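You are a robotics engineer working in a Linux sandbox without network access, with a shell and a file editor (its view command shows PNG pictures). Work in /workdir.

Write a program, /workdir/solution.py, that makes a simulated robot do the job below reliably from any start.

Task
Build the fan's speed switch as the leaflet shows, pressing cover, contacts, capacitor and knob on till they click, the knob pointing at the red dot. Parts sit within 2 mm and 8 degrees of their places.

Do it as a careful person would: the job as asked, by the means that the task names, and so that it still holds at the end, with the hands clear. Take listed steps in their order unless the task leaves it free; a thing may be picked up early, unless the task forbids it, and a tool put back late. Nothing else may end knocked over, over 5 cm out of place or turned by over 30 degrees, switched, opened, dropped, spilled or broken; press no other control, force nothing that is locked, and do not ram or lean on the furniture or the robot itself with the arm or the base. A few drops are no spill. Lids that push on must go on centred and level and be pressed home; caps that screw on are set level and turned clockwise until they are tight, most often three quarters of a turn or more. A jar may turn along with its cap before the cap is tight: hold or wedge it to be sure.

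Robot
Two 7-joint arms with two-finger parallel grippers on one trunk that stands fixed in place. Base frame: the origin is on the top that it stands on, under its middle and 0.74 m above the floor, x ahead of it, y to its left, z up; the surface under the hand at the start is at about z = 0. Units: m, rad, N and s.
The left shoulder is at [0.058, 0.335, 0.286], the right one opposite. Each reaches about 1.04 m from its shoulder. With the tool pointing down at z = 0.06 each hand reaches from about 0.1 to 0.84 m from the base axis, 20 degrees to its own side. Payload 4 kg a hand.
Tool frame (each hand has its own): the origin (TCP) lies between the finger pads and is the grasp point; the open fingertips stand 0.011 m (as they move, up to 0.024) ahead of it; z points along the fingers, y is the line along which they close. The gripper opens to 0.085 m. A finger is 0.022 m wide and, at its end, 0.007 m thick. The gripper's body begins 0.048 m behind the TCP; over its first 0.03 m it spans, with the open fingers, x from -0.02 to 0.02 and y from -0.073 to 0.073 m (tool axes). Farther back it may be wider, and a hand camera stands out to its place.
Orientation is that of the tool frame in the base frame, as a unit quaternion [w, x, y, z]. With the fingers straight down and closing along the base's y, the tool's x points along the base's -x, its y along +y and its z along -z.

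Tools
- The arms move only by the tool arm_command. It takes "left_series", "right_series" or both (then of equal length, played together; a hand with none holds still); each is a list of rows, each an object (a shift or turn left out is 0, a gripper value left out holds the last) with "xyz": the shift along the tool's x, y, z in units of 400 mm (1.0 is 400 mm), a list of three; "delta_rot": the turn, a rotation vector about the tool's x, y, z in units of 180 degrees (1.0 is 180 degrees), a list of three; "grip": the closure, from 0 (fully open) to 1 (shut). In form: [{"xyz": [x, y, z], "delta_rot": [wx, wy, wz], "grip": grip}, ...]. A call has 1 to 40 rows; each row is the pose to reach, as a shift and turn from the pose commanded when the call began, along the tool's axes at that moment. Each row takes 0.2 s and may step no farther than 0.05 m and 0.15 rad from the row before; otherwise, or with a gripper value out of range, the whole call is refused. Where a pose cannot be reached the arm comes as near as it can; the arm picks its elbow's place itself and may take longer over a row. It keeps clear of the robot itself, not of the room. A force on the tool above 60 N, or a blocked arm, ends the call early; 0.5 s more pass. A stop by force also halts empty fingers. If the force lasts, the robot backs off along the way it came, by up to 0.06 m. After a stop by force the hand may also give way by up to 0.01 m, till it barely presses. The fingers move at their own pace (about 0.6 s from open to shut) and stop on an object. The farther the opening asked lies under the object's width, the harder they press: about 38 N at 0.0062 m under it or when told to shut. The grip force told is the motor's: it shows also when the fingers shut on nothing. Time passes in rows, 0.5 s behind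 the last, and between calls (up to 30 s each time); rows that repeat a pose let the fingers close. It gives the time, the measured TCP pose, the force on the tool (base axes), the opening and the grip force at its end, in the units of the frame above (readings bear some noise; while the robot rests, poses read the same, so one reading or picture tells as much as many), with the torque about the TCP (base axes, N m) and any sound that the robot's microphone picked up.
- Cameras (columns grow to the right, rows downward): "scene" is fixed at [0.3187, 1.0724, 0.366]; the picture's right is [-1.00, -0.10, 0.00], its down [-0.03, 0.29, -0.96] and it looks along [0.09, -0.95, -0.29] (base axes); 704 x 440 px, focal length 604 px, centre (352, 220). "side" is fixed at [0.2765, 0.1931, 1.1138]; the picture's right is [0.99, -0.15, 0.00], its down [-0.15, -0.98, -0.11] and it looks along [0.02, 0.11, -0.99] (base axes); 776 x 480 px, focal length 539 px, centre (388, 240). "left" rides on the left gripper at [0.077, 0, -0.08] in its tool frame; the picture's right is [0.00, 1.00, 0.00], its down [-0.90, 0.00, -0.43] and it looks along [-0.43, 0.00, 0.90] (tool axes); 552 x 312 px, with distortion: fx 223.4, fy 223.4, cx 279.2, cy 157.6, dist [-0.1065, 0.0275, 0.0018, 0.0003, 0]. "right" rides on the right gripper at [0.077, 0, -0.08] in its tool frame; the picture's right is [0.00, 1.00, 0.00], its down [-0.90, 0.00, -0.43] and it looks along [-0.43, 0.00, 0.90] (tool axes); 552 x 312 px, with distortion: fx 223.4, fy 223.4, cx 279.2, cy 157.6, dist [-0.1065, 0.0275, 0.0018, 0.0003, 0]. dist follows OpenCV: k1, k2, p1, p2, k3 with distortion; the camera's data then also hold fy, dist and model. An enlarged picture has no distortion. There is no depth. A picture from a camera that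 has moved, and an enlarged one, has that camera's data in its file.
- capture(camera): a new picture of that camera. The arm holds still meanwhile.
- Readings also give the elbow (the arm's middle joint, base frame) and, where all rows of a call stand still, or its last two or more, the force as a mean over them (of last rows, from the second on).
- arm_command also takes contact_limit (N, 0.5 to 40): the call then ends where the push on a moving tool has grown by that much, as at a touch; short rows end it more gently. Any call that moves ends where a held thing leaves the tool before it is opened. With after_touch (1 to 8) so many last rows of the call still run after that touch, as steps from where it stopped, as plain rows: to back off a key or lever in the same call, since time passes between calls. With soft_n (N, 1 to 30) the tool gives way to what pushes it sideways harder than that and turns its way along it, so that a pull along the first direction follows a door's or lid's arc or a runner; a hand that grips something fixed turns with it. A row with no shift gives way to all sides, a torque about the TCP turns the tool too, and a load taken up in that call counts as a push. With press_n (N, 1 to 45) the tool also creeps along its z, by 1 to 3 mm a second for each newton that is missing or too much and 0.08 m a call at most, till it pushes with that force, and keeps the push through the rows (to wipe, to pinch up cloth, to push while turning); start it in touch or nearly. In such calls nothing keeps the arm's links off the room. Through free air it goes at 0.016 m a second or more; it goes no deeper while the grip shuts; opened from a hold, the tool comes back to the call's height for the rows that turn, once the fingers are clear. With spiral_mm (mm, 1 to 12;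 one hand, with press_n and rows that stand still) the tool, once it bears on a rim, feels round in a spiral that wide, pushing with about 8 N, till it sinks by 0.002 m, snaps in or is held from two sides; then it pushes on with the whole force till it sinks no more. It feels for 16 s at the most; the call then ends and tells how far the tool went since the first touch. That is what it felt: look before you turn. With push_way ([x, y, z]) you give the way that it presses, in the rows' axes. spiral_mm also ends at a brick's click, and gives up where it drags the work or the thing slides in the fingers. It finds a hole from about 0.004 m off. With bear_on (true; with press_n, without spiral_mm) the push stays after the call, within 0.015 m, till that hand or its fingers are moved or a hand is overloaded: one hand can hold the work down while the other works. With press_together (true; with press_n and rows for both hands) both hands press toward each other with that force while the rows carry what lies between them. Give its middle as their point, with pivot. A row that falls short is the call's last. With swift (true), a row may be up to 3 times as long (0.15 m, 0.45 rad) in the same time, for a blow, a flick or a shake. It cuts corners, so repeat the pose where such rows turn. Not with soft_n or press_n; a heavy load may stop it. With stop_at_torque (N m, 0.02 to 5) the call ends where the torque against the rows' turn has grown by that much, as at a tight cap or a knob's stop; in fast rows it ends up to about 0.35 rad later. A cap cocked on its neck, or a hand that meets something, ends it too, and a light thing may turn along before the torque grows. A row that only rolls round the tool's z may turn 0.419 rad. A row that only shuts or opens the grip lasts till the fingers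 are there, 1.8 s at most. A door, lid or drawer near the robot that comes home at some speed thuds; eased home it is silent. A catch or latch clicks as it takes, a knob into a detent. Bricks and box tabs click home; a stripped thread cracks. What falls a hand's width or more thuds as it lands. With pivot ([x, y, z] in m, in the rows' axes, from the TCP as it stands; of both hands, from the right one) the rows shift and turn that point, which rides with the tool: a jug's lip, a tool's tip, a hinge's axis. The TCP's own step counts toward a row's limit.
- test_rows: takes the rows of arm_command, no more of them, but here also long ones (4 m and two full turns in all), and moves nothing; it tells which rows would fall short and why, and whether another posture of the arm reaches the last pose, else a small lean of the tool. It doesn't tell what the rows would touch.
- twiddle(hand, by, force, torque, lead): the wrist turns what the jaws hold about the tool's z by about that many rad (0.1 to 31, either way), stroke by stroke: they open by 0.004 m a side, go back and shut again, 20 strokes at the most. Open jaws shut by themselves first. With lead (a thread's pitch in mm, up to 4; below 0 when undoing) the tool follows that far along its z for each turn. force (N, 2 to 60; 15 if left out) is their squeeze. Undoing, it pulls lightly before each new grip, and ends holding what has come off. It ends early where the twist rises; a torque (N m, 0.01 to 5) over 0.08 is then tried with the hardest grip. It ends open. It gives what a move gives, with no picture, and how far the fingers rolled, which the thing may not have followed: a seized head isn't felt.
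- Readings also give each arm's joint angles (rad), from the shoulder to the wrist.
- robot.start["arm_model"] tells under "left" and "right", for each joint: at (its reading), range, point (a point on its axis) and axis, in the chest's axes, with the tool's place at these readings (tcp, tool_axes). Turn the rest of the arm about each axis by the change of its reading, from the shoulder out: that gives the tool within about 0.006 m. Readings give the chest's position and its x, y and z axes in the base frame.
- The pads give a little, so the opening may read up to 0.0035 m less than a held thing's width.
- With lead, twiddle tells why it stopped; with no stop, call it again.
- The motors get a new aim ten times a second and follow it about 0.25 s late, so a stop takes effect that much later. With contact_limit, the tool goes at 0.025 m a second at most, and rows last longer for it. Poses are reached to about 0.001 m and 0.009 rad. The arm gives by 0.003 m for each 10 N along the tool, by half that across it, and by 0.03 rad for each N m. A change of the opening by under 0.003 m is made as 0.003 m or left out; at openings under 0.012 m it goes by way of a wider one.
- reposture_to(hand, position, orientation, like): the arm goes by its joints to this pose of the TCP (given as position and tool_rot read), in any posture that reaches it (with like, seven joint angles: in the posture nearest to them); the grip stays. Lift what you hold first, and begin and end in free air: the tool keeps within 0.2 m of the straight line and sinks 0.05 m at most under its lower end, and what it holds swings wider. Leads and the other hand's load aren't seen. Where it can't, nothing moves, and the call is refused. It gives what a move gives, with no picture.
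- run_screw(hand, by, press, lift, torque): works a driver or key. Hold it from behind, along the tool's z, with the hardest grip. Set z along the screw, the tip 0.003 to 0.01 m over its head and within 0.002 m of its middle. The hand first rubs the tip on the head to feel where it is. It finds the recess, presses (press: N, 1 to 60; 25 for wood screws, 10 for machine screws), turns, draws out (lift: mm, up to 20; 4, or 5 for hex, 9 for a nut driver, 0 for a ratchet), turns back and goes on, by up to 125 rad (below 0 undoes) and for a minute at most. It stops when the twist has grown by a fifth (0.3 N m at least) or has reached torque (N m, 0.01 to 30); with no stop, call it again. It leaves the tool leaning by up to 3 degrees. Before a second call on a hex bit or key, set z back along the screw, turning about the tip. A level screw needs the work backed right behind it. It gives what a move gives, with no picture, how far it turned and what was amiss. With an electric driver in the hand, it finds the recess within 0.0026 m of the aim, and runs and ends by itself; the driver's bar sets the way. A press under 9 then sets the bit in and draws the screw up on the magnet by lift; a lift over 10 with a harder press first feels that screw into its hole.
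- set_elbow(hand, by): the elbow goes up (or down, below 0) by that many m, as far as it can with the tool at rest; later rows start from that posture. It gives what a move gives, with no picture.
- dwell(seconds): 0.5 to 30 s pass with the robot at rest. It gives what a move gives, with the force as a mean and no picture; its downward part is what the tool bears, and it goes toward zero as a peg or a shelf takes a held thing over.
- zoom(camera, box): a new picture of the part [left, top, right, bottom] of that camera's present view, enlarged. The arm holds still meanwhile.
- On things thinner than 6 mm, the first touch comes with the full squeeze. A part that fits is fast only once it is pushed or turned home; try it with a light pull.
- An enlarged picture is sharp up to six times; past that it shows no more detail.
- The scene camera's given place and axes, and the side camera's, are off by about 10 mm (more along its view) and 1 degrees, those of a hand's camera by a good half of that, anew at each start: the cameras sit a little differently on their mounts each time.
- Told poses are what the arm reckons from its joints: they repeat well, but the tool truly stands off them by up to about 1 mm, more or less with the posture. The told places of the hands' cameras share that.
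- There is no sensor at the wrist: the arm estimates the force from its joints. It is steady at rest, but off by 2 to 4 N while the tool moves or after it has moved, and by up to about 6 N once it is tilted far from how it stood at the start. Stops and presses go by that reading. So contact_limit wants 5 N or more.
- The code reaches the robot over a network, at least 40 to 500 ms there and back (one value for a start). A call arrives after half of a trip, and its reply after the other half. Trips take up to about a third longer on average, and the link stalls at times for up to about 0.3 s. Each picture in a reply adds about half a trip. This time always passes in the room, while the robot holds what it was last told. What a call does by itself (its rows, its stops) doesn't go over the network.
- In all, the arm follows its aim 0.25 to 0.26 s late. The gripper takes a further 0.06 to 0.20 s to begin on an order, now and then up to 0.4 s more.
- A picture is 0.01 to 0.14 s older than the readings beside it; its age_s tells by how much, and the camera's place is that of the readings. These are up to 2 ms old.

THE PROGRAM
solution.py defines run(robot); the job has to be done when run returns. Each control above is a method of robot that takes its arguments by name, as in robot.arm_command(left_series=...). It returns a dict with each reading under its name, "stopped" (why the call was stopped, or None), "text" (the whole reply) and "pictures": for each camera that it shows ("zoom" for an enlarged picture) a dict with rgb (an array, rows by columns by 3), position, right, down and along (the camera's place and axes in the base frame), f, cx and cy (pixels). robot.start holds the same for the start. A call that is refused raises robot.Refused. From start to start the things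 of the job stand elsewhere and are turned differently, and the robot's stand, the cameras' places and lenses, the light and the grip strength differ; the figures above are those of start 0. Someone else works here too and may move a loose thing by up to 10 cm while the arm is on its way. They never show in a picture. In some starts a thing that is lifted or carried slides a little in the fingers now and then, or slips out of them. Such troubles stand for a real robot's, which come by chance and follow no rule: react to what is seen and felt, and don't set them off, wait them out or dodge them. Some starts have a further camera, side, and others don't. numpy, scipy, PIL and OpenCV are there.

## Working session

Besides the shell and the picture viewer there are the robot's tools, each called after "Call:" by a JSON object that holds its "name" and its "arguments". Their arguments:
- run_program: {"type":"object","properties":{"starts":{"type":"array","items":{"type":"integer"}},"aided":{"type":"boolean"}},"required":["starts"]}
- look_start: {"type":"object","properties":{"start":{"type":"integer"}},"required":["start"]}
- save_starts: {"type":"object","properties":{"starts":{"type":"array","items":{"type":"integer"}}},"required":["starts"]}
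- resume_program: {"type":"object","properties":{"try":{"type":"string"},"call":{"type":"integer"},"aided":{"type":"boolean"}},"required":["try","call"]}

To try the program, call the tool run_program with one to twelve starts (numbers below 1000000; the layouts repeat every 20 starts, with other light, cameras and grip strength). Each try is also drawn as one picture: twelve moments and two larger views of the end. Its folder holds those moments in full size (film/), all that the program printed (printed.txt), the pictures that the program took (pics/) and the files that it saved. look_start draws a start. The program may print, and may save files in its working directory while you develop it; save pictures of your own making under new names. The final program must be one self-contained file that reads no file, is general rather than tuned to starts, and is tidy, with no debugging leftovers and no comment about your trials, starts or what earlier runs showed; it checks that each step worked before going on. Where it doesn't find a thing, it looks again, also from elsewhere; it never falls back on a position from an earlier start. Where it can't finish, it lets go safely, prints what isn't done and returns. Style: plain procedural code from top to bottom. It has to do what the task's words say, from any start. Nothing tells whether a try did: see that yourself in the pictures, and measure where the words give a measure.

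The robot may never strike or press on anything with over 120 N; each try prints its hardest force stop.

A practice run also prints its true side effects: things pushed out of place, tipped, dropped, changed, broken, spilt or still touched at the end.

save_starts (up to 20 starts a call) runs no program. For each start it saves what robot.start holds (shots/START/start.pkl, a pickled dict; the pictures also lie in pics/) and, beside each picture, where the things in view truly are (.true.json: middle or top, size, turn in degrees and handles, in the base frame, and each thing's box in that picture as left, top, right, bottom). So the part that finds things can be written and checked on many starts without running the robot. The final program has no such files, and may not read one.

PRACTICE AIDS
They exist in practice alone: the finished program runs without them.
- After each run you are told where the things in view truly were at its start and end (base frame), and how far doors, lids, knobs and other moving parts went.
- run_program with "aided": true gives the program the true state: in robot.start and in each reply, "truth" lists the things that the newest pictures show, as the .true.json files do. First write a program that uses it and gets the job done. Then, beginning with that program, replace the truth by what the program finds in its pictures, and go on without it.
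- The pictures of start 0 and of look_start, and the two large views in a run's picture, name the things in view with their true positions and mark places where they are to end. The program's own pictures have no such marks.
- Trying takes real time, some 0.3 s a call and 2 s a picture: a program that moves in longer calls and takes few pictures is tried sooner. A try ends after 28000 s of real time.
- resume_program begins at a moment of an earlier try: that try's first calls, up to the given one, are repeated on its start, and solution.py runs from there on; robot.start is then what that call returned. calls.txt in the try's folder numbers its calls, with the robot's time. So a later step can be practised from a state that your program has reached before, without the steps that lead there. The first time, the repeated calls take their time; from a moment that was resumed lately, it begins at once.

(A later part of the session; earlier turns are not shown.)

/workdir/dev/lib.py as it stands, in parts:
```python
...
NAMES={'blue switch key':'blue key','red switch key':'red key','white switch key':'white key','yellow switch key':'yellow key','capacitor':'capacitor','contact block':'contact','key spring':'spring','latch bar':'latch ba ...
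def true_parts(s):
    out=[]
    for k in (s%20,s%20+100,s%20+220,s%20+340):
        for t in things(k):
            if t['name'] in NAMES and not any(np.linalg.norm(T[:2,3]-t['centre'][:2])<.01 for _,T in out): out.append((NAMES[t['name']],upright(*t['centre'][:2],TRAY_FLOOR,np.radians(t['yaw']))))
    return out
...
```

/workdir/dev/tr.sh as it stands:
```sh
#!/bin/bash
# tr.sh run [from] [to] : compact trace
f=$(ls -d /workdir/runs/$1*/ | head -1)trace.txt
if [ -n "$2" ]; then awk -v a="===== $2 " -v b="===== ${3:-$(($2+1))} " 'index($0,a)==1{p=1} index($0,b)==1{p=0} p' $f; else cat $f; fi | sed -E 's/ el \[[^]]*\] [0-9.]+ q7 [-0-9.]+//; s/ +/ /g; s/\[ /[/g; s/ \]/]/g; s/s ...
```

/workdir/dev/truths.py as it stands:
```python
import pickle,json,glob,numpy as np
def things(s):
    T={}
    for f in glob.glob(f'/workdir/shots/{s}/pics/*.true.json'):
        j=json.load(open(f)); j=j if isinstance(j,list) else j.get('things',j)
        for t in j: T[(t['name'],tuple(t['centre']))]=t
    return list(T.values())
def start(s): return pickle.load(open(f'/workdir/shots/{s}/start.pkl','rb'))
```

Call:
{"name": "run_program", "arguments": {"starts": [401,404,414,419,418,407]}}

```text
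start 401: the program ran to its end; ended at 680 s after 416 calls; force stops 0; side effects: none; picture: runs/024_start401/film.png
truly, at the start (base frame, m): weighted fan foot middle [0.232, -0.088, 0.025], turned -101.0 degrees; key spring middle [0.155, 0.219, 0.011], turned -88.0 degrees; red switch key middle [0.219, 0.133, 0.017], turned -88.0 degrees; key spring middle [0.156, 0.175, 0.011], turned -88.0 degrees; white switch key middle [0.217, 0.221, 0.017], turned -88.0 degrees; key spring middle [0.157, 0.131, 0.011], turned -88.0 degrees; yellow switch key middle [0.221, 0.089, 0.017], turned -88.0 degrees; key spring middle [0.159, 0.087, 0.011], turned -88.0 degrees; blue switch key middle [0.218, 0.177, 0.017], turned -88.0 degrees; latch bar middle [0.291, 0.158, 0.012], turned -88.0 degrees; contact block middle [0.168, -0.269, 0.016], turned -90.0 degrees; contact block middle [0.168, -0.325, 0.016], turned -90.0 degrees; contact block middle [0.168, -0.381, 0.016], turned -90.0 degrees; switch cover middle [0.3, -0.325, 0.014], turned -90.0 degrees; capacitor middle [0.224, -0.281, 0.019], turned -90.0 degrees; timer knob middle [0.224, -0.369, 0.013], turned -90.0 degrees
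truly, at the end (base frame, m): weighted fan foot middle [0.232, -0.088, 0.025], turned -101.0 degrees; key spring middle [0.196, -0.042, 0.031], turned -130.0 degrees; red switch key middle [0.196, -0.042, 0.05], turned -101.0 degrees; key spring middle [0.182, -0.119, 0.031], turned -131.0 degrees; white switch key middle [0.191, -0.068, 0.05], turned -101.0 degrees; key spring middle [0.187, -0.092, 0.031], turned -132.0 degrees; yellow switch key middle [0.187, -0.093, 0.05], turned -101.0 degrees; key spring middle [0.192, -0.067, 0.031], turned -131.0 degrees; blue switch key middle [0.182, -0.119, 0.05], turned -101.0 degrees; latch bar middle [0.213, -0.085, 0.032], turned -101.0 degrees; contact block middle [0.242, -0.103, 0.036], turned -101.0 degrees; contact block middle [0.246, -0.078, 0.036], turned -101.0 degrees; contact block middle [0.237, -0.129, 0.036], turned -101.0 degrees; switch cover middle [0.197, -0.082, 0.034], turned -101.0 degrees; capacitor middle [0.292, -0.042, 0.039], turned -101.0 degrees; timer knob middle [0.273, -0.155, 0.034], turned -100.0 degrees
Trying again: the white key is not where it was.
Trying again: the fingers met something on their way down to the contact.
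The speed switch is built.

start 404: the program ran to its end; ended at 549 s after 370 calls; force stops 0; side effects: none; picture: runs/024_start404/film.png
truly, at the start (base frame, m): weighted fan foot middle [0.214, -0.085, 0.025], turned -84.0 degrees; key spring middle [0.153, 0.223, 0.011], turned -86.0 degrees; red switch key middle [0.221, 0.139, 0.017], turned -86.0 degrees; key spring middle [0.156, 0.179, 0.011], turned -86.0 degrees; white switch key middle [0.215, 0.227, 0.017], turned -86.0 degrees; key spring middle [0.159, 0.135, 0.011], turned -86.0 degrees; yellow switch key middle [0.224, 0.096, 0.017], turned -86.0 degrees; key spring middle [0.162, 0.091, 0.011], turned -86.0 degrees; blue switch key middle [0.218, 0.183, 0.017], turned -86.0 degrees; latch bar middle [0.291, 0.166, 0.012], turned -86.0 degrees; contact block middle [0.173, -0.262, 0.016], turned -91.0 degrees; contact block middle [0.172, -0.318, 0.016], turned -91.0 degrees; contact block middle [0.172, -0.374, 0.016], turned -91.0 degrees; switch cover middle [0.304, -0.32, 0.014], turned -91.0 degrees; capacitor middle [0.229, -0.275, 0.019], turned -91.0 degrees; timer knob middle [0.228, -0.363, 0.013], turned -91.0 degrees
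truly, at the end (base frame, m): weighted fan foot middle [0.214, -0.085, 0.025], turned -84.0 degrees; red switch key middle [0.166, -0.051, 0.05], turned -84.0 degrees; white switch key middle [0.169, -0.077, 0.05], turned -84.0 degrees; yellow switch key middle [0.172, -0.102, 0.05], turned -84.0 degrees; blue switch key middle [0.175, -0.128, 0.05], turned -84.0 degrees; latch bar middle [0.195, -0.087, 0.032], turned -84.0 degrees; contact block middle [0.23, -0.122, 0.036], turned -84.0 degrees; contact block middle [0.228, -0.096, 0.036], turned -85.0 degrees; contact block middle [0.225, -0.07, 0.036], turned -84.0 degrees; switch cover middle [0.179, -0.088, 0.034], turned -84.0 degrees; capacitor middle [0.258, -0.024, 0.038], turned -84.0 degrees; timer knob middle [0.272, -0.137, 0.034], turned -83.0 degrees; contact tray middle [0.244, -0.319, 0.006], turned -91.0 degrees; switch leaflet middle [0.515, -0.079, 0.133], turned -90.0 degrees; key tray middle [0.229, 0.162, 0.006], turned -86.0 degrees
The speed switch is built.

start 414: the program ran to its end; ended at 570 s after 424 calls; force stops 0; side effects: none; picture: runs/024_start414/film.png
truly, at the start (base frame, m): weighted fan foot middle [0.187, 0.129, 0.025], turned -89.0 degrees; key spring middle [0.192, 0.43, 0.011], turned -92.0 degrees; red switch key middle [0.251, 0.34, 0.017], turned -92.0 degrees; key spring middle [0.19, 0.386, 0.011], turned -92.0 degrees; white switch key middle [0.253, 0.428, 0.017], turned -92.0 degrees; key spring middle [0.189, 0.342, 0.011], turned -92.0 degrees; yellow switch key middle [0.25, 0.296, 0.017], turned -92.0 degrees; key spring middle [0.188, 0.298, 0.011], turned -92.0 degrees; blue switch key middle [0.252, 0.384, 0.017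], turned -92.0 degrees; latch bar middle [0.324, 0.36, 0.012], turned -92.0 degrees; contact block middle [0.161, -0.069, 0.016], turned -94.0 degrees; contact block middle [0.157, -0.125, 0.016], turned -94.0 degrees; contact block middle [0.153, -0.181, 0.016], turned -94.0 degrees; switch cover middle [0.289, -0.134, 0.014], turned -94.0 degrees; capacitor middle [0.216, -0.085, 0.019], turned -94.0 degrees; timer knob middle [0.21, -0.173, 0.013], turned -94.0 degrees
truly, at the end (base frame, m): weighted fan foot middle [0.188, 0.129, 0.025], turned -89.0 degrees; key spring middle [0.143, 0.167, 0.031], turned -89.0 degrees; red switch key middle [0.143, 0.167, 0.05], turned -88.0 degrees; key spring middle [0.143, 0.142, 0.031], turned 1.0 degrees; white switch key middle [0.143, 0.141, 0.05], turned -89.0 degrees; key spring middle [0.144, 0.115, 0.031], turned -2.0 degrees; yellow switch key middle [0.144, 0.115, 0.05], turned -89.0 degrees; key spring middle [0.145, 0.089, 0.031], turned 4.0 degrees; blue switch key middle [0.145, 0.089, 0.05], turned -89.0 degrees; latch bar middle [0.168, 0.128, 0.032], turned -89.0 degrees; contact block middle [0.2, 0.117, 0.036], turned -90.0 degrees; contact block middle [0.199, 0.142, 0.036], turned -90.0 degrees; contact block middle [0.2, 0.09, 0.036], turned -88.0 degrees; switch cover middle [0.152, 0.128, 0.034], turned -88.0 degrees; capacitor middle [0.237, 0.186, 0.039], turned -89.0 degrees; timer knob middle [0.241, 0.072, 0.034], turned -85.0 degrees
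Trying again: the spring is not where it was.
Trying again: the right arm does not reach its goal.
Trying again: a move was stopped: stopped in row 8 (left hand): the arm was blocked (arm near the other arm); the commanded pose is now the measured one.
Trying again: the capacitor does not go in.
The speed switch is built.

start 419: the program ran to its end; ended at 599 s after 417 calls; force stops 1, the hardest at 60 N; side effects: none; picture: runs/024_start419/film.png
truly, at the start (base frame, m): weighted fan foot middle [0.188, 0.124, 0.025], turned -99.0 degrees; key spring middle [0.185, 0.429, 0.011], turned -90.0 degrees; red switch key middle [0.247, 0.341, 0.017], turned -90.0 degrees; key spring middle [0.185, 0.385, 0.011], turned -90.0 degrees; white switch key middle [0.247, 0.429, 0.017], turned -90.0 degrees; key spring middle [0.185, 0.341, 0.011], turned -90.0 degrees; yellow switch key middle [0.247, 0.297, 0.017], turned -90.0 degrees; key spring middle [0.185, 0.297, 0.011], turned -90.0 degrees; blue switch key middle [0.247, 0.385, 0.017], turned -90.0 degrees; latch bar middle [0.319, 0.363, 0.012], turned -90.0 degrees; contact block middle [0.167, -0.068, 0.016], turned -88.0 degrees; contact block middle [0.169, -0.124, 0.016], turned -88.0 degrees; contact block middle [0.171, -0.18, 0.016], turned -88.0 degrees; switch cover middle [0.301, -0.119, 0.014], turned -88.0 degrees; capacitor middle [0.223, -0.078, 0.019], turned -88.0 degrees; timer knob middle [0.226, -0.166, 0.013], turned -88.0 degrees
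truly, at the end (base frame, m): weighted fan foot middle [0.188, 0.124, 0.025], turned -99.0 degrees; key spring middle [0.139, 0.093, 0.031], turned 54.0 degrees; red switch key middle [0.151, 0.169, 0.05], turned -99.0 degrees; key spring middle [0.143, 0.119, 0.031], turned -99.0 degrees; white switch key middle [0.147, 0.144, 0.05], turned -99.0 degrees; key spring middle [0.151, 0.169, 0.031], turned 20.0 degrees; yellow switch key middle [0.142, 0.118, 0.05], turned -99.0 degrees; key spring middle [0.147, 0.144, 0.031], turned -101.0 degrees; blue switch key middle [0.139, 0.092, 0.05], turned -99.0 degrees; latch bar middle [0.169, 0.127, 0.032], turned -99.0 degrees; contact block middle [0.194, 0.084, 0.036], turned -98.0 degrees; contact block middle [0.202, 0.135, 0.036], turned -99.0 degrees; contact block middle [0.198, 0.11, 0.036], turned -99.0 degrees; switch cover middle [0.152, 0.13, 0.034], turned -99.0 degrees; capacitor middle [0.246, 0.172, 0.039], turned -98.0 degrees; timer knob middle [0.23, 0.059, 0.034], turned -98.0 degrees
Trying again: the spring is not where it was.
The speed switch is built.

start 418: the program ran to its end; ended at 577 s after 367 calls; force stops 0; side effects: none; picture: runs/024_start418/film.png
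truly, at the start (base frame, m): weighted fan foot middle [0.368, -0.184, 0.025], turned -56.0 degrees; key spring middle [0.127, 0.005, 0.011], turned -44.0 degrees; red switch key middle [0.234, -0.011, 0.017], turned -44.0 degrees; key spring middle [0.159, -0.026, 0.011], turned -44.0 degrees; white switch key middle [0.17, 0.05, 0.017], turned -44.0 degrees; key spring middle [0.191, -0.056, 0.011], turned -44.0 degrees; yellow switch key middle [0.266, -0.041, 0.017], turned -44.0 degrees; key spring middle [0.223, -0.086, 0.011], turned -44.0 degrees; blue switch key middle [0.202, 0.019, 0.017], turned -44.0 degrees; latch bar middle [0.267, 0.056, 0.012], turned -44.0 degrees; contact block middle [0.447, -0.357, 0.016], turned -46.0 degrees; contact block middle [0.486, -0.397, 0.016], turned -46.0 degrees; contact block middle [0.525, -0.437, 0.016], turned -46.0 degrees; switch cover middle [0.581, -0.305, 0.014], turned -46.0 degrees; capacitor middle [0.496, -0.326, 0.019], turned -46.0 degrees; timer knob middle [0.557, -0.39, 0.013], turned -46.0 degrees
truly, at the end (base frame, m): weighted fan foot middle [0.368, -0.184, 0.025], turned -56.0 degrees; key spring middle [0.353, -0.241, 0.031], turned 173.0 degrees; red switch key middle [0.31, -0.177, 0.05], turned -56.0 degrees; key spring middle [0.31, -0.177, 0.031], turned -158.0 degrees; white switch key middle [0.324, -0.198, 0.05], turned -56.0 degrees; key spring middle [0.338, -0.22, 0.031], turned -158.0 degrees; yellow switch key middle [0.339, -0.22, 0.05], turned -55.0 degrees; key spring middle [0.324, -0.198, 0.031], turned -159.0 degrees; blue switch key middle [0.354, -0.241, 0.05], turned -56.0 degrees; latch bar middle [0.351, -0.195, 0.032], turned -56.0 degrees; contact block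 middle [0.4, -0.21, 0.036], turned -56.0 degrees; contact block middle [0.385, -0.188, 0.036], turned -56.0 degrees; contact block middle [0.37, -0.167, 0.036], turned -56.0 degrees; switch cover middle [0.338, -0.204, 0.034], turned -56.0 degrees; capacitor middle [0.377, -0.11, 0.038], turned -56.0 degrees; timer knob middle [0.443, -0.203, 0.034], turned -55.0 degrees
The speed switch is built.

start 407: the program ran to its end; ended at 471 s after 349 calls; force stops 0; side effects: none; picture: runs/024_start407/film.png
truly, at the start (base frame, m): weighted fan foot middle [0.398, 0.205, 0.025], turned -130.0 degrees; key spring middle [0.552, 0.479, 0.011], turned -137.0 degrees; red switch key middle [0.53, 0.374, 0.017], turned -137.0 degrees; key spring middle [0.52, 0.449, 0.011], turned -137.0 degrees; white switch key middle [0.594, 0.434, 0.017], turned -137.0 degrees; key spring middle [0.488, 0.419, 0.011], turned -137.0 degrees; yellow switch key middle [0.498, 0.344, 0.017], turned -137.0 degrees; key spring middle [0.456, 0.389, 0.011], turned -137.0 degrees; blue switch key middle [0.562, 0.404, 0.017], turned -137.0 degrees; latch bar middle [0.595, 0.337, 0.012], turned -137.0 degrees; contact block middle [0.195, 0.136, 0.016], turned -130.0 degrees; contact block middle [0.159, 0.093, 0.016], turned -130.0 degrees; contact block middle [0.123, 0.051, 0.016], turned -130.0 degrees; switch cover middle [0.26, 0.008, 0.014], turned -130.0 degrees; capacitor middle [0.23, 0.091, 0.019], turned -130.0 degrees; timer knob middle [0.173, 0.024, 0.013], turned -130.0 degrees
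truly, at the end (base frame, m): weighted fan foot middle [0.398, 0.205, 0.025], turned -130.0 degrees; key spring middle [0.339, 0.203, 0.031], turned -114.0 degrees; red switch key middle [0.389, 0.263, 0.05], turned -130.0 degrees; key spring middle [0.356, 0.224, 0.031], turned -89.0 degrees; white switch key middle [0.372, 0.243, 0.05], turned -130.0 degrees; key spring middle [0.39, 0.264, 0.031], turned -84.0 degrees; yellow switch key middle [0.356, 0.223, 0.05], turned -130.0 degrees; key spring middle [0.372, 0.243, 0.031], turned -88.0 degrees; blue switch key middle [0.339, 0.203, 0.05], turned -130.0 degrees; latch bar middle [0.383, 0.218, 0.032], turned -130.0 degrees; contact block middle [0.399, 0.187, 0.036], turned -129.0 degrees; contact block middle [0.383, 0.167, 0.036], turned -130.0 degrees; contact block middle [0.416, 0.207, 0.036], turned -129.0 degrees; switch cover middle [0.37, 0.228, 0.034], turned -130.0 degrees; capacitor middle [0.472, 0.216, 0.039], turned -129.0 degrees; timer knob middle [0.401, 0.127, 0.034], turned -129.0 degrees
The speed switch is built.
```

```bash
cd /workdir; grep -h "trays" runs/024*/trace.txt; dev/tr.sh 024_start401 | grep -B7 -A12 "TROUBLE pick_up" | cut -c1-250; echo; dev/tr.sh 024_start419 | grep -B7 -A3 "60 N\|force stop" | cut -c1-330
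```

```text
  trays [[0.23, 0.159], [0.237, -0.329]] bench -96 -> -89
  trays [[0.227, 0.164], [0.244, -0.322]] bench -90 -> -88
  trays [[0.557, 0.377], [0.204, 0.06]] bench -150 -> -138
  trays [[0.263, 0.365], [0.229, -0.131]] bench -96 -> -94
  trays [[0.221, 0.014], [0.532, -0.351]] bench -54 -> -50
  trays [[0.261, 0.367], [0.237, -0.124]] bench -93 -> -93
 send l park 9 to [303.1 447.4 200.] err [-0.1 0.1 -0.2] F [1.6, 1.6, 0.4] op 0.0477 t 436.8
 choose pick_up right cost 26.7 gap 24 lean [-0.01 0.44] rolls [0.21 -0.79] 9.9s
 send r pick_up 5 gap 0.0240 to [187.4 -474.7 138.4] err [-1. 0.4 -0.6] F [0.8, 2.3, 0.0] op 0.024 t 438.8
 set_elbow 0.09999999999999998 [0.047, 0.223, 0.764, 2.389, 0.044, 0.789, 0.482] [0.1578, -0.3332, 0.695] None 440.3
 send r pick_up 4 gap 0.0240 to [177.8 -380.8 100.] err [-0.4 -0.2 0.6] F [0.1, 1.6, -2.2] op 0.024 t 441.8
 locate#97 sight_part contact q 0.79 d [-0.4 -1.1 0.1 0. 0. -22.] 0.1s
 send r pick_up 16 cl10 to [176.7 -380.6 38.8] err [5.5 2.2 2.7] F [-1.1, 0.7, -1.5] op 0.024 ['the right upper arm leant on something, up to 68 N', 'hardest press of base, trunk or arm so far: 68 N', 'stops so far: 1', 'stopped in row 16 (right hand
!!! TROUBLE pick_up the fingers met something on their way down to the contact
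 send r lift_clear 7 to [176.7 -380.6 100.] err [4.7 2. -0.4] F [0.9, 1.8, -0.8] op 0.024 ['the right upper arm leant on something, up to 34 N', 'hardest press of base, trunk or arm so far: 68 N', 'stops so far: 1'] t 448.7
 send r park 12 to [145.1 -586.2 200.] err [0.1 -0.4 0.3] F [1.2, 0.5, -0.5] op 0.024 ['hardest press of base, trunk or arm so far: 68 N', 'stops so far: 1'] t 451.9
 unreachable left choose [([168, -325, 38], -179, [-0.0, -0.0]), ([247, -78, 59], 169, [0.0, 0.0])] row 5, 6, 7 (row 5: the arm would meet the robot's body; short by 0.021 m and 0.035 rad; another 
 unreachable left choose [([165, -325, 39], -179, [0.0, -0.11]), ([244, -78, 59], 169, [-0.02, -0.11])] row 5, 6, 7 (row 5: the arm would meet the other arm; short by 0.042 m and 0.087 rad; another pos
 choose pick_up left cost 9.8 gap 24 lean [-0. 0.11] rolls [1.37 0.89] 4.1s
 send l pick_up 13 gap 0.0240 to [234.7 49.8 148.5] err [-1. -1.4 -0.2] F [1.3, 2.0, 1.2] op 0.0243 ['hardest press of base, trunk or arm so far: 68 N', 'stops so far: 1'] t 456.1
 send l pick_up 12 gap 0.0240 to [170.2 -324.8 100.] err [-0.2 -0.3 -0.1] F [0.3, 2.2, 1.1] op 0.0243 ['hardest press of base, trunk or arm so far: 68 N', 'stops so far: 1'] t 459.3
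 locate#98 sight_part contact q 0.78 d [0.5 0.6 0.1 0.1 0. -14.1] 0.1s
 send l pick_up 16 cl10 to [170.8 -325.3 38.8] err [0.3 0.5 -0.2] F [0.9, 0.1, 2.1] op 0.0243 ['hardest press of base, trunk or arm so far: 68 N', 'stops so far: 1'] t 463.8
 locate#99 sight_part contact q 0.72 d [-0.1 -0.2 0. -0.1 0. -4.4] 0.1s
 send l pick_up 2 gap 0.0000 to [170.8 -325.3 38.8] err [0.4 0.3 0.1] F [0.8, 0.0, 2.0] op 0.012 ['hardest press of base, trunk or arm so far: 68 N', 'stops so far: 1'] t 466.1
 send l hover 8 to [190.6 -263.7 109.9] err [-0.3 0.4 0.5] F [0.0, 0.5, 1.4] op 0.012 ['hardest press of base, trunk or arm so far: 68 N', 'stops so far: 1'] t 468.5

 sits True
 choose press_home left cost 0.3 gap 0 lean [0. 0.] rolls [-1.03] 0.4s
 send l press_home 4 gap 0.0000 to [245.9 171.6 100.] err [0.5 0.3 0.1] F [-1.0, -1.0, 0.3] op 0.0 t 549.5
 locate#135 sight_foot FITTINGS q 0.76 d [0. 0.2 -0.2 -0. -0. 0.3] 0.2s
 send l press_home 12 cl7 to [246. 171.6 69.2] err [-0.2 -0.5 13.6] F [-1.1, -0.2, 1.6] op 0.0 ["TOUCH row 9] t 552.2
 send l press_home 5 {'press_n': 16} to [246. 171.6 82.8] err [-0.1 -0.9 -0.5] F [-0.8, -1.5, 15.2] op 0.0 t 553.9
 send l press_home 5 {'press_n': 26} to [245.1 171.6 76.4] err [0.6 -0.8 4.2] F [-0.9, 0.7, 24.6] op 0.0 t 555.5
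 send l press_home 5 {'press_n': 36} to [244.4 172.2 71.] err [1.1 -1.1 6.1] F [1.0, 0.4, 1.5] op 0.0 ['heard: snap', 'stops so far: 1, the hardest at 60 N', 'stopped in row 4 (left hand): the force on the tool passed its limit at 60 N (the readings are from after the stop); the commanded pose is now the measured one'] t 556.8
 send l lift_clear 4 to [245.5 171.1 100.] err [0.4 -0.4 -0.1] F [-1.4, -0.2, -0.3] op 0.0 ['stops so far: 1, the hardest at 60 N'] t 558.2
===== 14 knob t 558.2 call 380
 choose pick_up left cost 0.1 gap 44 lean [-0. -0.] rolls [0.29 -0.2] 0.3s
 send l pick_up 13 gap 0.0435 to [225.9 -165.9 100.] err [-0.7 0.1 -0.1] F [0.8, 0.9, 0.7] op 0.0433 ['stops so far: 1, the hardest at 60 N'] t 562.0
 locate#136 sight_part knob q 0.72 d [0.8 0.3 0. -0. 0. -66.] 0.2s
 send l pick_up 17 cl10 to [226.2 -166.7 32.1] err [-0.4 0.3 0.2] F [-0.6, 0.3, 3.2] op 0.0433 ['stops so far: 1, the hardest at 60 N'] t 566.4
 locate#137 sight_part knob q 0.74 d [-0.3 -0.1 -0. -0. 0. -8.8] 0.1s
 send l pick_up 2 gap 0.0000 to [226.2 -166.7 32.1] err [-0.4 0.4 0.2] F [-0.8, 0.2, 3.8] op 0.0319 ['stops so far: 1, the hardest at 60 N'] t 568.4
 send l hover 5 to [226.2 -166.7 103.8] err [-0.6 0.1 0.6] F [0.8, 0.2, -0.9] op 0.0319 ['stops so far: 1, the hardest at 60 N'] t 570.0
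 send l hover 5 to [227.7 -70.1 103.8] err [-0.2 0.8 0.1] F [1.9, -0.2, 2.2] op 0.0319 ['stops so far: 1, the hardest at 60 N'] t 571.6
 send l hover 5 to [229.6 58.8 103.8] err [0.2 0.2 0.8] F [-0.1, -1.0, -0.5] op 0.0319 ['stops so far: 1, the hardest at 60 N'] t 573.3
 locate#138 sight_foot FITTINGS q 0.83 d [-0.1 0.3 -0.4 0. -0.1 1.1] 0.2s
 send l hover 10 cl10 to [230. 58.9 70.4] err [0.2 -0.1 0.6] F [0.8, -0.9, 2.9] op 0.0319 ['stops so far: 1, the hardest at 60 N'] t 576.2
 locate#139 hold_in knob q 0.74 d [-0.2 0. -0. -4.4 3.2 -2.6] 0.0s
 locate#140 hold_in knob q 0.75 d [2. 1.2 -0.4 132.7 -245.1 -1.3] 0.1s
 hold [-0.2 -0.1 0.] [-2.3 -5. 2.6]
 locate#141 sight_foot FITTINGS q 0.79 d [-0.2 0.1 0.2 0.1 -0.1 -0.9] 0.2s
 send l set_in 11 cl10 to [229.9 58.9 52.] err [0.5 -0.2 2.3] F [0.0, 0.8, 9.3] op 0.0319 ['stops so far: 1, the hardest at 60 N'] t 579.7
 out [0.1 0.4 1.8 -3.5 0.5 1.4] True False
 out [0.1 0.4 1.8 -3.5 0.5 1.4] True False
 send l let_go 2 gap 0.0379 to [229.9 58.9 52.] err [0.4 -0. 2.3] F [1.6, -0.3, 2.8] op 0.0376 ['stops so far: 1, the hardest at 60 N'] t 581.3
 send l lift_clear 6 to [229.9 58.9 100.] err [0.1 0.3 0.4] F [0.3, -0.1, -1.8] op 0.0376 ['stops so far: 1, the hardest at 60 N'] t 583.1
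 locate#142 sits_right knob q 0.70 d [0. -0. 1.3 2.8 21.3 -2.2] 0.1s
 locate#143 sits_right knob q 0.73 d [1.2 0.2 2.6 -0.8 -4.6 0.2] 0.1s
 sits True
 choose press_home left cost 0.7 gap 0 lean [0. 0.] rolls [-0.72] 0.5s
 send l press_home 6 gap 0.0000 to [230.1 59. 100.] err [-0.2 -0.2 0.6] F [0.2, -0.5, -0.2] op 0.0 ['stops so far: 1, the hardest at 60 N'] t 585.5
 locate#144 sight_foot FITTINGS q 0.67 d [0.4 0.2 -0.1 0. 0. 1.3] 0.1s
 send l press_home 15 cl7 to [230.3 58.5 58.8] err [0. -0.4 9.8] F [0.7, 0.3, 3.2] op 0.0 ['stops so far: 1, the hardest at 60 N', "TOUCH row 13] t 589.0
 send l press_home 5 {'press_n': 16} to [230.3 58.5 68.6] err [-0.1 -0.2 -0.4] F [-1.3, -0.8, 15.9] op 0.0 ['stops so far: 1, the hardest at 60 N'] t 590.6
 send l press_home 5 {'press_n': 26} to [229.6 59.8 61.5] err [0.9 -1.3 5.6] F [-3.7, -1.0, 26.7] op 0.0 ['heard: snap', 'stops so far: 1, the hardest at 60 N'] t 592.2
 send l lift_clear 6 to [229.4 60.9 100.] err [0.2 -0.7 1.8] F [0.6, 0.5, -2.1] op 0.0 ['stops so far: 1, the hardest at 60 N'] t 594.1
 send l go_over 4 gap 0.0850 to [189.2 94. 150.] err [-1.2 -0.2 0.] F [0.1, -0.2, 0.0] op 0.0851 ['stops so far: 1, the hardest at 60 N'] t 595.7
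 locate#145 sight_foot FITTINGS q 0.81 d [0.3 -0.5 0. -0.1 -0.1 0.4] 0.2s
 locate#146 sits_right red key q 0.95 d [0. 0. -0.4 -3.9 6.6 -2.3] 0.1s
 locate#147 sits_right red key q 0.96 d [0.6 0.3 0.1 0.2 2.1 -6.2] 0.1s
```

```bash
cd /workdir; dev/tr.sh 024_start414 | grep -B9 -A6 "TROUBLE travel" | cut -c1-230; echo; dev/tr.sh 024_start414 13 14 | grep -B9 -A22 "TROUBLE set_in" | grep -v "sight_foot" | cut -c1-330
```

```text
!!! TROUBLE sight_part the spring is not where it was
 send r lift_clear 8 to [187.2 297.7 100.] err [0.1 0.4 0.3] F [-0.7, -1.9, -0.8] op 0.024 t 108.7
 choose pick_up right cost 2.7 gap 24 lean [-0. 0.] rolls [0.19 0.19] 0.4s
 send r pick_up 9 gap 0.0240 to [189.5 342.8 100.] err [0.3 0.1 0.2] F [0.3, -2.4, 0.0] op 0.024 t 111.3
 locate#22 sight_part spring q 0.72 d [0.9 -1. -0.1 0. 0. -63.1] 0.1s
 send r pick_up 17 cl10 to [188.5 341.8 32.] err [-0.3 0.1 0.] F [-1.1, -1.9, 1.0] op 0.024 t 115.4
 locate#23 sight_part spring q 0.63 d [0.6 -0.1 0.1 0. 0.1 -0.7] 0.1s
 send r pick_up 2 gap 0.0000 to [188.5 341.8 32.] err [-0.3 0.2 0.2] F [-1.1, -1.9, 1.1] op 0.0125 t 117.0
 send r hover 12 to [142.3 167.7 102.7] err [22.7 87.2 -0.] F [0.5, -2.9, 0.4] op 0.0125 t 119.3
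!!! TROUBLE travel the right arm does not reach its goal
 send r put_back 6 to [188.3 341.9 102.7] err [-0. -0.5 -0.5] F [-0.2, -3.6, -1.0] op 0.0125 t 121.1
 send r put_back 18 cl8 to [188.3 341.9 32.] err [-0.4 -0.3 0.3] F [-0.3, -1.9, 0.4] op 0.0125 t 125.3
 send r let_go 2 gap 0.0205 to [188.3 341.9 32.] err [-0.3 -0.3 0.3] F [-0.3, -2.0, 0.4] op 0.0211 t 126.6
 send r lift_clear 8 to [188.3 341.9 100.] err [0.3 -0.1 0.4] F [-0.6, -2.1, -1.2] op 0.0211 t 128.8
 choose pick_up right cost 5.4 gap 24 lean [0.22 -0.] rolls [0.19 0.22] 0.3s
 send r pick_up 4 gap 0.0240 to [192.6 425.8 100.] err [0.3 0. 0.2] F [0.1, -2.4, -0.5] op 0.024 t 130.4
--
 out [-0.3 -0. -0.3 2.4 -2.9 0.9] True False
 out [-0.3 -0. -0.3 2.4 -2.9 0.9] True False
 send r let_go 2 gap 0.0310 to [144.2 86.1 71.3] err [0.5 -0.1 0.1] F [0.7, -1.5, -0.9] op 0.0307 t 317.6
 send r lift_clear 4 to [144.2 86.1 100.] err [0.2 -0.1 0.3] F [1.7, -0.5, -2.0] op 0.0307 t 318.9
 locate#87 sits_right blue key q 0.79 d [0. 0.1 -0. -2. 3.6 1.4] 0.0s
 locate#88 sits_right blue key q 0.83 d [0.1 0.2 -0.1 3.3 3.4 2.4] 0.1s
 sits True
===== 9 cover t 318.9 call 240
 send r go_over 9 gap 0.0850 to [187.9 328.9 170.] err [-8.6 -50.2 -13.3] F [2.0, -1.6, -0.4] op 0.0851 ['stops so far: 1', 'stopped in row 8 (left hand): the arm was blocked (arm near the other arm); the commanded pose is now the
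!!! TROUBLE travel a move was stopped: stopped in row 8 (left hand): the arm was blocked (arm near the other arm); the commanded pose is now the measured one
 send r go_over 12 gap 0.0850 to [228.6 -101.4 170.] err [-0.5 -0.6 -1.] F [1.3, -2.9, -0.2] op 0.0851 ['stops so far: 1'] t 324.6
 mosaic#89 [228.6 -131.4 3.5]
 parts [('cover', [288.7, -133.4, 3.4], -94, 0.88), ('contact', [156.8, -125.5, 3.5], 86, 0.79), ('contact', [160.0, -69.7, 3.5], 86, 0.77), ('contact', [153.4, -181.4, 3.5], 86, 0.74), ('capacitor', [215.6, -85.0, 3.4], 86, 0.73)
 odd truth []
 send r park 12 to [308.7 -435.1 200.] err [0.4 -0.2 2.6] F [0.6, -0.7, 0.3] op 0.0851 ['stops so far: 1'] t 330.7
 choose pick_up left cost 11.4 gap 69 lean [0.11 -0.01] rolls [-0.49 -0.34] 5.4s

 send l hover 11 cl10 to [236.8 184.2 75.] err [0.3 0.2 0.] F [-1.5, 1.2, -1.3] op 0.0198 ['stops so far: 1'] t 480.0
 locate#126 hold_in capacitor q 0.48 d [1. -0. -0.1 -4.6 0.7 -3.1] 0.0s
 locate#127 hold_in capacitor q 0.70 d [6.8 -0. -0.7 -5.4 -325.9 -7.] 0.1s
 hold [1. 0. -0.1] [-4.2 -0.7 3.6]
 send l set_in 9 cl10 to [236.8 185.4 61.6] err [-0.3 -0.1 7.7] F [-1.2, -0.4, -0.5] op 0.0198 ['stops so far: 1', "TOUCH row 7] t 482.4
 out [0. -0.5 7.2 -3.8 1. -2.6] False False
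 send l set_in 5 {'press_n': 12, 'spiral_mm': 2.5} to [236.8 185.4 69.3] err [-1.9 -1.3 -0.5] F [-2.1, -0.3, -0.1] op 0.0198 ['the left tool went since the first touch: [-0.0016, -0.001, -0.0005]', 'stops so far: 1', 'stopped in row 5 (left hand): it sank and bears again, or is held from two sides; the commanded pose is now the 
 out [0.3 -0.6 6.7 36.3 23.5 2.3] False False
!!! TROUBLE set_in the capacitor does not go in
 send l lift_clear 6 to [234.9 184.1 113.8] err [0.1 -0.1 0.5] F [-2.1, -0.4, -2.2] op 0.0198 ['stops so far: 1'] t 489.9
 send l put_back 9 to [215.9 -84.9 113.8] err [-0.6 0.2 -0.5] F [-0.9, 0.0, -0.5] op 0.0198 ['stops so far: 1'] t 492.3
 send l put_back 18 cl8 to [215.9 -84.9 41.8] err [0. 0.1 1.6] F [-2.4, 0.6, 3.1] op 0.0198 ['stops so far: 1'] t 496.4
 send l let_go 2 gap 0.0278 to [215.9 -84.9 41.8] err [-0.1 0.4 1.6] F [-2.5, 0.0, -1.2] op 0.0275 ['stops so far: 1'] t 498.2
 send l lift_clear 7 to [215.9 -84.9 100.] err [0.3 0.3 0.3] F [-2.2, 0.0, -0.3] op 0.0275 ['stops so far: 1'] t 500.2
 send l go_over 4 gap 0.0850 to [215.9 -114.9 170.] err [0.6 0.3 -0.3] F [-1.6, -0.5, -1.7] op 0.0848 ['stops so far: 1'] t 501.8
 mosaic#129 [215.9 -84.9 41.8]
 parts [('knob', [209.8, -172.3, 3.5], -94, 0.85), ('capacitor', [216.5, -83.1, 3.4], 86, 0.84)] 0.7s
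 odd truth []
 choose pick_up left cost 1.7 gap 32 lean [0.11 -0.01] rolls [-0.4 -0.76] 1.1s
 send l pick_up 4 gap 0.0320 to [216.3 -85.7 100.] err [0.4 0.3 -0.5] F [-1.6, 0.9, 0.2] op 0.0323 ['stops so far: 1'] t 504.5
 locate#130 sight_part capacitor q 0.82 d [-0.6 -0.2 -0.2 -0. 0. -7.1] 0.1s
 send l pick_up 15 cl10 to [216.2 -85.1 41.2] err [-0.1 0.3 -0.2] F [-0.8, -0.5, -1.3] op 0.0323 ['stops so far: 1'] t 508.3
 locate#131 sight_part capacitor q 0.82 d [-0.2 0.2 0.4 -0.1 0. -0.4] 0.1s
 send l pick_up 2 gap 0.0000 to [216.2 -85.1 41.2] err [-0.1 0.1 0.1] F [-0.7, -1.1, -0.9] op 0.0198 ['stops so far: 1'] t 509.8
 send l hover 8 to [221.4 -17.8 112.4] err [-0.7 0.1 -0.3] F [-1.9, -0.3, -2.4] op 0.0198 ['stops so far: 1'] t 512.0
 send l hover 7 to [237. 184.1 112.4] err [-0.1 -0.1 0.1] F [-1.0, 0.0, -1.6] op 0.0198 ['stops so far: 1'] t 514.0
 send l hover 11 cl10 to [236.6 184.1 74.3] err [-0.1 0.3 0.3] F [-1.5, 0.2, -0.7] op 0.0198 ['stops so far: 1'] t 517.0
 locate#133 hold_in capacitor q 0.86 d [0.6 -0.1 -0.1 -8.3 2.2 -3.] 0.0s
 locate#134 hold_in capacitor q 0.87 d [5.8 0. 0.6 -5.4 -292.6 -9.7] 0.1s
 hold [0.6 0.1 -0.] [-7.9 -2.2 3.9]
```

```bash
cd /workdir; grep -n "leant" runs/024_start401/trace.txt | cut -c1-600 | head -3; dev/tr.sh 024_start401 9 11 | grep "choose\|unreach\|mount\|=====" | cut -c1-260 | head -50; grep -B4 -A1 "err \[22.7" runs/024_start414/trace.txt | cut -c1-300;  grep -B3 -A1 "arm near the other" runs/024_start414/trace.txt | cut -c1-400 | head -5; grep "send l" runs/024_start414/trace.txt | head -8 | cut -c1-200
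```

```text
329:    send r pick_up 16  {'contact_limit': 10} to [ 176.7 -380.6   38.8] err [5.5 2.2 2.7] F [-1.1, 0.7, -1.5] op 0.024 el [ 0.3   -0.31   0.631] 0.07 q7 0.534 ['the right upper arm leant on something, up to 68 N', 'hardest press of base, trunk or arm so far: 68 N', 'stops so far: 1', 'stopped in row 16 (right hand): the arm was blocked (upper arm on something outside); the commanded pose is now the measured one'] t 446.5
331:    send r lift_clear 7   to [ 176.7 -380.6  100. ] err [ 4.7  2.  -0.4] F [0.9, 1.8, -0.8] op 0.024 el [ 0.22  -0.301  0.674] 0.06 q7 0.414 ['the right upper arm leant on something, up to 34 N', 'hardest press of base, trunk or arm so far: 68 N', 'stops so far: 1'] t 448.7
===== 9 cover t 374.6 call 232
 choose pick_up left cost 4.3 gap 69 lean [-0. -0.] rolls [-0.35 -0.51] 6.5s
 choose press_home left cost 0.2 gap 0 lean [0. 0.] rolls [-0.51] 0.7s
===== 10 contact t 428.4 call 265
 unreachable left choose [([167, -381, 38], -179, [-0.0, -0.0]), ([247, -78, 59], 169, [0.0, 0.0])] row 3, 4, 5 (row 3: the arm would meet the robot's body; short by 0.058 m and 0.349 rad; another 
 unreachable left choose [([165, -381, 39], -179, [0.0, -0.11]), ([244, -78, 59], 169, [-0.02, -0.11])] row 3, 4, 5, 6 (row 3: the arm would meet the other arm; short by 0.084 m and 0.506 rad; another 
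 unreachable left choose [([162, -381, 39], -179, [0.0, -0.22]), ([242, -77, 60], 169, [-0.04, -0.22])] row 2, 3, 4, 5, 6 (row 2: the arm would meet the robot's body; short by 0.014 m and 0.087 rad; an
 unreachable left choose [([159, -381, 39], -179, [0.01, -0.33]), ([239, -77, 60], 169, [-0.06, -0.32])] row 2, 3, 4, 5, 6 (row 2: the arm would meet the other arm; short by 0.022 m and 0.122 rad; anoth
 unreachable left choose [([157, -381, 39], -179, [0.01, -0.44]), ([237, -76, 59], 169, [-0.08, -0.43])] row 2, 3, 4, 5, 6 (row 2: the arm would meet the other arm; short by 0.038 m and 0.227 rad; anoth
 unreachable left choose [([155, -381, 38], -179, [0.01, -0.55]), ([234, -76, 59], 169, [-0.1, -0.54])] row 2, 3, 4, 5, 6 (row 2: the arm would meet the other arm; short by 0.048 m and 0.297 rad; anoth
 choose pick_up right cost 26.7 gap 24 lean [-0.01 0.44] rolls [0.21 -0.79] 9.9s
 unreachable left choose [([168, -325, 38], -179, [-0.0, -0.0]), ([247, -78, 59], 169, [0.0, 0.0])] row 5, 6, 7 (row 5: the arm would meet the robot's body; short by 0.021 m and 0.035 rad; another 
 unreachable left choose [([165, -325, 39], -179, [0.0, -0.11]), ([244, -78, 59], 169, [-0.02, -0.11])] row 5, 6, 7 (row 5: the arm would meet the other arm; short by 0.042 m and 0.087 rad; another pos
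 choose pick_up left cost 9.8 gap 24 lean [-0. 0.11] rolls [1.37 0.89] 4.1s
 choose press_home left cost 0.3 gap 0 lean [0. 0.] rolls [0.96] 0.6s
  locate#22 sight_part spring q 0.72 d [  0.9  -1.   -0.1   0.    0.  -63.1] 0.1s
    send r pick_up 17  {'contact_limit': 10} to [188.5 341.8  32. ] err [-0.3  0.1  0. ] F [-1.1, -1.9, 1.0] op 0.024 el [0.112 0.055 0.447] 0.02 q7 0.216  t 115.4
  locate#23 sight_part spring q 0.63 d [ 0.6 -0.1  0.1  0.   0.1 -0.7] 0.1s
    send r pick_up 2 gap 0.0000  to [188.5 341.8  32. ] err [-0.3  0.2  0.2] F [-1.1, -1.9, 1.1] op 0.0125 el [0.112 0.055 0.447] 0.02 q7 0.216  t 117.0
    send r hover 12   to [142.3 167.7 102.7] err [22.7 87.2 -0. ] F [0.5, -2.9, 0.4] op 0.0125 el [ 0.088 -0.012  0.561] 0.03 q7 0.279  t 119.3
!!! TROUBLE travel the right arm does not reach its goal
  locate#88 sits_right blue key q 0.83 d [ 0.1  0.2 -0.1  3.3  3.4  2.4] 0.1s
  sits True
===== 9 cover t 318.9 call 240
    send r go_over 9 gap 0.0850  to [187.9 328.9 170. ] err [ -8.6 -50.2 -13.3] F [2.0, -1.6, -0.4] op 0.0851 el [ 0.115 -0.02   0.565] 0.01 q7 0.272 ['stops so far: 1', 'stopped in row 8 (left hand): the arm was blocked (arm near the other arm); the commanded pose is now the measured one'] t 321.4
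!!! TROUBLE travel a move was stopped: stopped in row 8 (left hand): the arm was blocked (arm near the other arm); the commanded pose is now the measured one
    send l draw_in 12   to [326.1 284.3 200. ] err [-0.5 -0.2 -0.9] F [-0.4, 0.4, -2.2] op 0.0851 el [0.085 0.329 0.706] 0.00 q7 -2.077  t 6.0
    send l go_over 7 gap 0.0850  to [180. 140. 170.] err [-0.4  0.   0.6] F [-0.2, 0.0, -0.4] op 0.0851 el [0.071 0.329 0.706] 0.01 q7 -2.489  t 9.5
    send l calibrate 3   to [191.8 131.8 140. ] err [-0.   0.4  0. ] F [-0.7, 0.5, 1.5] op 0.0851 el [0.11  0.298 0.702] 0.02 q7 -2.283  t 11.8
    send l calibrate 13   to [191.8 131.8 140. ] err [-0.3 -0.  -0.2] F [-1.4, 0.0, 0.2] op 0.0851 el [0.123 0.305 0.701] 0.04 q7 -0.923  t 15.6
    send l calibrate 13   to [191.8 131.8 140. ] err [ 0.2 -0.1  0.2] F [-0.8, -1.9, -1.1] op 0.0851 el [0.146 0.32  0.698] 0.07 q7 0.436  t 19.3
    send l calibrate 13   to [191.8 131.8 140. ] err [0.4 0.2 0.2] F [-0.7, 0.1, -1.2] op 0.0851 el [0.222 0.352 0.674] 0.15 q7 1.51  t 23.1
    send l go_over 5   to [158.8 129.4 260. ] err [-1.  -0.5 -0.5] F [-1.6, -0.1, 0.0] op 0.0851 el [-0.023  0.351  0.698] 0.07 q7 2.255  t 27.3
    send l go_over 8 gap 0.0850  to [237.8 231.1 209.9] err [-0.   0.5 -0.4] F [-2.3, 0.2, -0.5] op 0.0851 el [0.002 0.33  0.703] 0.03 q7 1.92  t 30.0
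```

```bash
cd /workdir; for r in 024_start401 024_start404 023_start64 024_start414 024_start419; do echo $r; grep "choose pick_up\|pick_up 2 gap 0.0000" runs/$r/trace.txt | sed -E 's/ +/ /g; s/ choose pick_up //; s/ gap [0-9]+ lean//; s/rolls.*//; s/ send . pick_up 2 gap 0.0000 to//; s/err.*el/el/; s/q7.*/|/' | tr -d '\n' | tr '|' '\n' | awk 'NR==1||NR==3||NR==6||NR>=10' ; done; cat > /tmp/b.py <<'E'
exec(open('/workdir/dev/lib.py').read())
import os
for s in range(20):
    T={}
    for k in (s,s+100,s+220,s+340):
        if os.path.exists(f'/workdir/shots/{k}/start.pkl'):
            for t in things(k): T[t['name']]=t
    P=true_parts(s); f=T['weighted fan foot']; a=np.radians(round(f['yaw']/45)*45); n=np.array([-np.sin(a),np.cos(a)])
    g=lambda *ks:np.mean([p[:2,3]@n for k,p in P if any(x in k for x in ks)])
    print(s,'foot %.3f'%(f['centre'][:2]@n),'keys %.3f'%g('key'),'cap/knob %.3f'%g('cap','knob'),[(k[:12],round(float(t['centre'][:2]@n),3)) for k,t in T.items() if k not in NAMES and 'foot' not in k])
E
python /tmp/b.py
```

```text
024_start401
left cost 1.1 [-0. -0.]  [291.5 157.2 33.8] el [0.236 0.209 0.649] 0.01 
left cost 2.8 [-0. -0.]  [159.7 87. 32. ] el [0.136 0.135 0.651] 0.00 
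left cost 0.4 [-0. -0.]  [219.9 132.8 37.8] el [0.19 0.18 0.657] 0.01 
left cost 4.3 [-0. -0.]  [ 300.6 -325.3 32.9] el [ 0.207 -0.038 0.426] 0.01 
right cost 26.7 [-0.01 0.44] left cost 9.8 [-0. 0.11]  [ 170.8 -325.3 38.8] el [ 0.144 -0.04 0.467] 0.00 
left cost 3.2 [-0. -0.]  [ 168.2 -269.4 38.1] el [ 0.115 -0.013 0.523] 0.01 
left cost 3.2 [ 0. -0.]  [ 168.2 -381.3 38.1] el [ 0.119 -0.073 0.392] 0.00 
left cost 0.3 [0. 0.]  [ 224.7 -281.3 40.7] el [ 0.199 -0.005 0.499] 0.05 
left cost 0.1 [-0. 0.]  [ 224.8 -369.7 32.1] el [ 0.17 -0.063 0.39 ] 0.02 
024_start404
right cost 0.8 [-0. -0.]  [290.8 165.6 33.9] el [ 0.211 -0.048 0.559] 0.02 
right cost 2.8 [-0. -0.]  [156.1 178.7 32. ] el [ 0.082 -0.022 0.572] 0.03 
right cost 0.3 [-0. 0.]  [220.6 139.1 37.7] el [ 0.126 -0.042 0.586] 0.03 
left cost 4.2 [-0. -0.]  [ 305.3 -319.4 32.9] el [ 0.238 -0.025 0.426] 0.04 
left cost 2.1 [0. 0.11]  [ 175. -374.2 38.7] el [ 0.151 -0.069 0.386] 0.01 
left cost 4.6 [0. 0.11]  [ 175.1 -318.1 38.8] el [ 0.153 -0.036 0.471] 0.01 
left cost 3.3 [-0. -0.]  [ 173.3 -262.2 38.1] el [ 0.126 -0.008 0.527] 0.00 
left cost 0.2 [0. 0.]  [ 229.8 -274.4 40.8] el [0.213 0.002 0.5 ] 0.06 
left cost 0.1 [-0. 0.]  [ 229.1 -362.9 32.1] el [ 0.176 -0.057 0.402] 0.02 
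023_start64
right cost 21.4 [ 0. -0.]  [293. 166.6 34.5] el [ 0.24 -0.06 0.55] 0.05 
right cost 2.8 [-0. -0.]  [158.4 135.2 32.7] el [ 0.17 -0.06 0.59] 0.05 
right cost 0.3 [0. 0.] right cost 28.6 [-0. -0.]  [310.6 160.4 38.2] el [ 0.24 -0.06 0.55] 0.04 
right cost 0.6 [ 0. -0.]  [ 304. -319.5 33.1] el [ 0.26 -0.33 0.65] 0.01 
left cost 4.8 [-0. -0.]  [ 172.4 -375.5 38.7] el [ 0.14 -0.07 0.4 ] 0.01 
left cost 3.3 [-0. -0.]  [ 173.3 -319.6 38.7] el [ 0.14 -0.03 0.48] 0.02 
left cost 3.3 [ 0. -0.]  [ 173.5 -263.6 38.8] el [ 0.14 -0.01 0.53] 0.02 
left cost 0.2 [ 0. -0.]  [ 229.6 -276.1 41.2] el [0.22 0. 0.49] 0.07 
left cost 0.2 [ 0. -0.]  [ 228.9 -364.7 32.6] el [ 0.18 -0.06 0.4 ] 0.02 
024_start414
right cost 11.9 [ 0.11 -0. ]  [323.2 357.4 34.4] el [0.229 0.032 0.418] 0.02 
right cost 5.4 [ 0.22 -0. ]  [191.3 425.1 32.9] el [0.126 0.063 0.421] 0.01 
right cost 3.1 [ 0. -0.]  [220.8 340.7 32. ] el [0.098 0.064 0.429] 0.05 
right cost 1.5 [ 0.11 -0. ]  [251.5 381.6 38.4] el [0.165 0.054 0.422] 0.00 
left cost 11.4 [ 0.11 -0.01]  [ 288.9 -135.3 33.2] el [0.21 0.046 0.557] 0.02 
left cost 1.9 [0.01 0.11]  [ 159.2 -124.4 38.6] el [0.115 0.05 0.595] 0.02 
left cost 3.2 [0. 0.]  [160.9 -68.3 38. ] el [0.09 0.075 0.619] 0.03 
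left cost 3.2 [-0. 0.]  [ 153.2 -180.4 38.1] el [0.081 0.024 0.574] 0.04 
left cost 1.7 [ 0.11 -0.01]  [216.3 -86.5 41.4] el [0.179 0.072 0.597] 0.03 
left cost 1.7 [ 0.11 -0.01]  [216.2 -85.1 41.2] el [0.183 0.073 0.596] 0.03 
left cost 0.1 [0. 0.]  [ 210.4 -172.3 32.1] el [0.16 0.037 0.57 ] 0.01 
024_start419
right cost 11.5 [0.11 0. ]  [318.3 360. 34.4] el [0.224 0.036 0.414] 0.02 
right cost 2.7 [-0. 0.]  [184.7 296.9 32. ] el [0.147 0.025 0.494] 0.02 
right cost 0.1 [-0. -0.]  [246.5 340.7 37.8] el [0.193 0.043 0.429] 0.03 
left cost 14.0 [0.11 0. ]  [ 300.4 -121.8 33.6] el [0.235 0.063 0.56 ] 0.04 
left cost 0.7 [0. 0.]  [ 168. -124.2 38.1] el [0.105 0.053 0.6 ] 0.02 
left cost 3.2 [-0. 0.]  [ 170.2 -180.3 38.1] el [0.068 0.019 0.569] 0.06 
left cost 3.2 [0. 0.]  [166.2 -68.3 38.1] el [0.081 0.07 0.616] 0.05 
left cost 0.4 [-0. 0.]  [222.8 -78.2 40.8] el [0.174 0.09 0.612] 0.02 
left cost 0.1 [-0. -0.]  [ 226.2 -166.7 32.1] el [0.162 0.039 0.572] 0.00 
0 foot 0.089 keys 0.129 cap/knob 0.124 []
1 foot 0.232 keys 0.219 cap/knob 0.224 []
2 foot 0.122 keys 0.144 cap/knob 0.127 []
3 foot 0.103 keys 0.156 cap/knob 0.144 []
4 foot 0.214 keys 0.220 cap/knob 0.228 []
5 foot 0.126 keys 0.130 cap/knob 0.141 []
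6 foot 0.142 keys 0.123 cap/knob 0.099 []
7 foot 0.136 keys 0.111 cap/knob 0.102 []
8 foot 0.120 keys 0.113 cap/knob 0.116 []
9 foot 0.107 keys 0.136 cap/knob 0.115 []
10 foot 0.086 keys 0.112 cap/knob 0.115 []
11 foot 0.114 keys 0.118 cap/knob 0.124 []
12 foot 0.120 keys 0.141 cap/knob 0.143 []
13 foot 0.088 keys 0.131 cap/knob 0.107 []
14 foot 0.187 keys 0.252 cap/knob 0.213 [('switch leafl', 0.499)]
15 foot 0.101 keys 0.119 cap/knob 0.145 []
16 foot 0.138 keys 0.147 cap/knob 0.102 []
17 foot 0.232 keys 0.220 cap/knob 0.224 []
18 foot 0.130 keys 0.157 cap/knob 0.119 []
19 foot 0.188 keys 0.247 cap/knob 0.225 [('switch leafl', 0.526), ('contact tray', 0.241), ('key tray', 0.257), ('felt oil rin', 0.432)]
```

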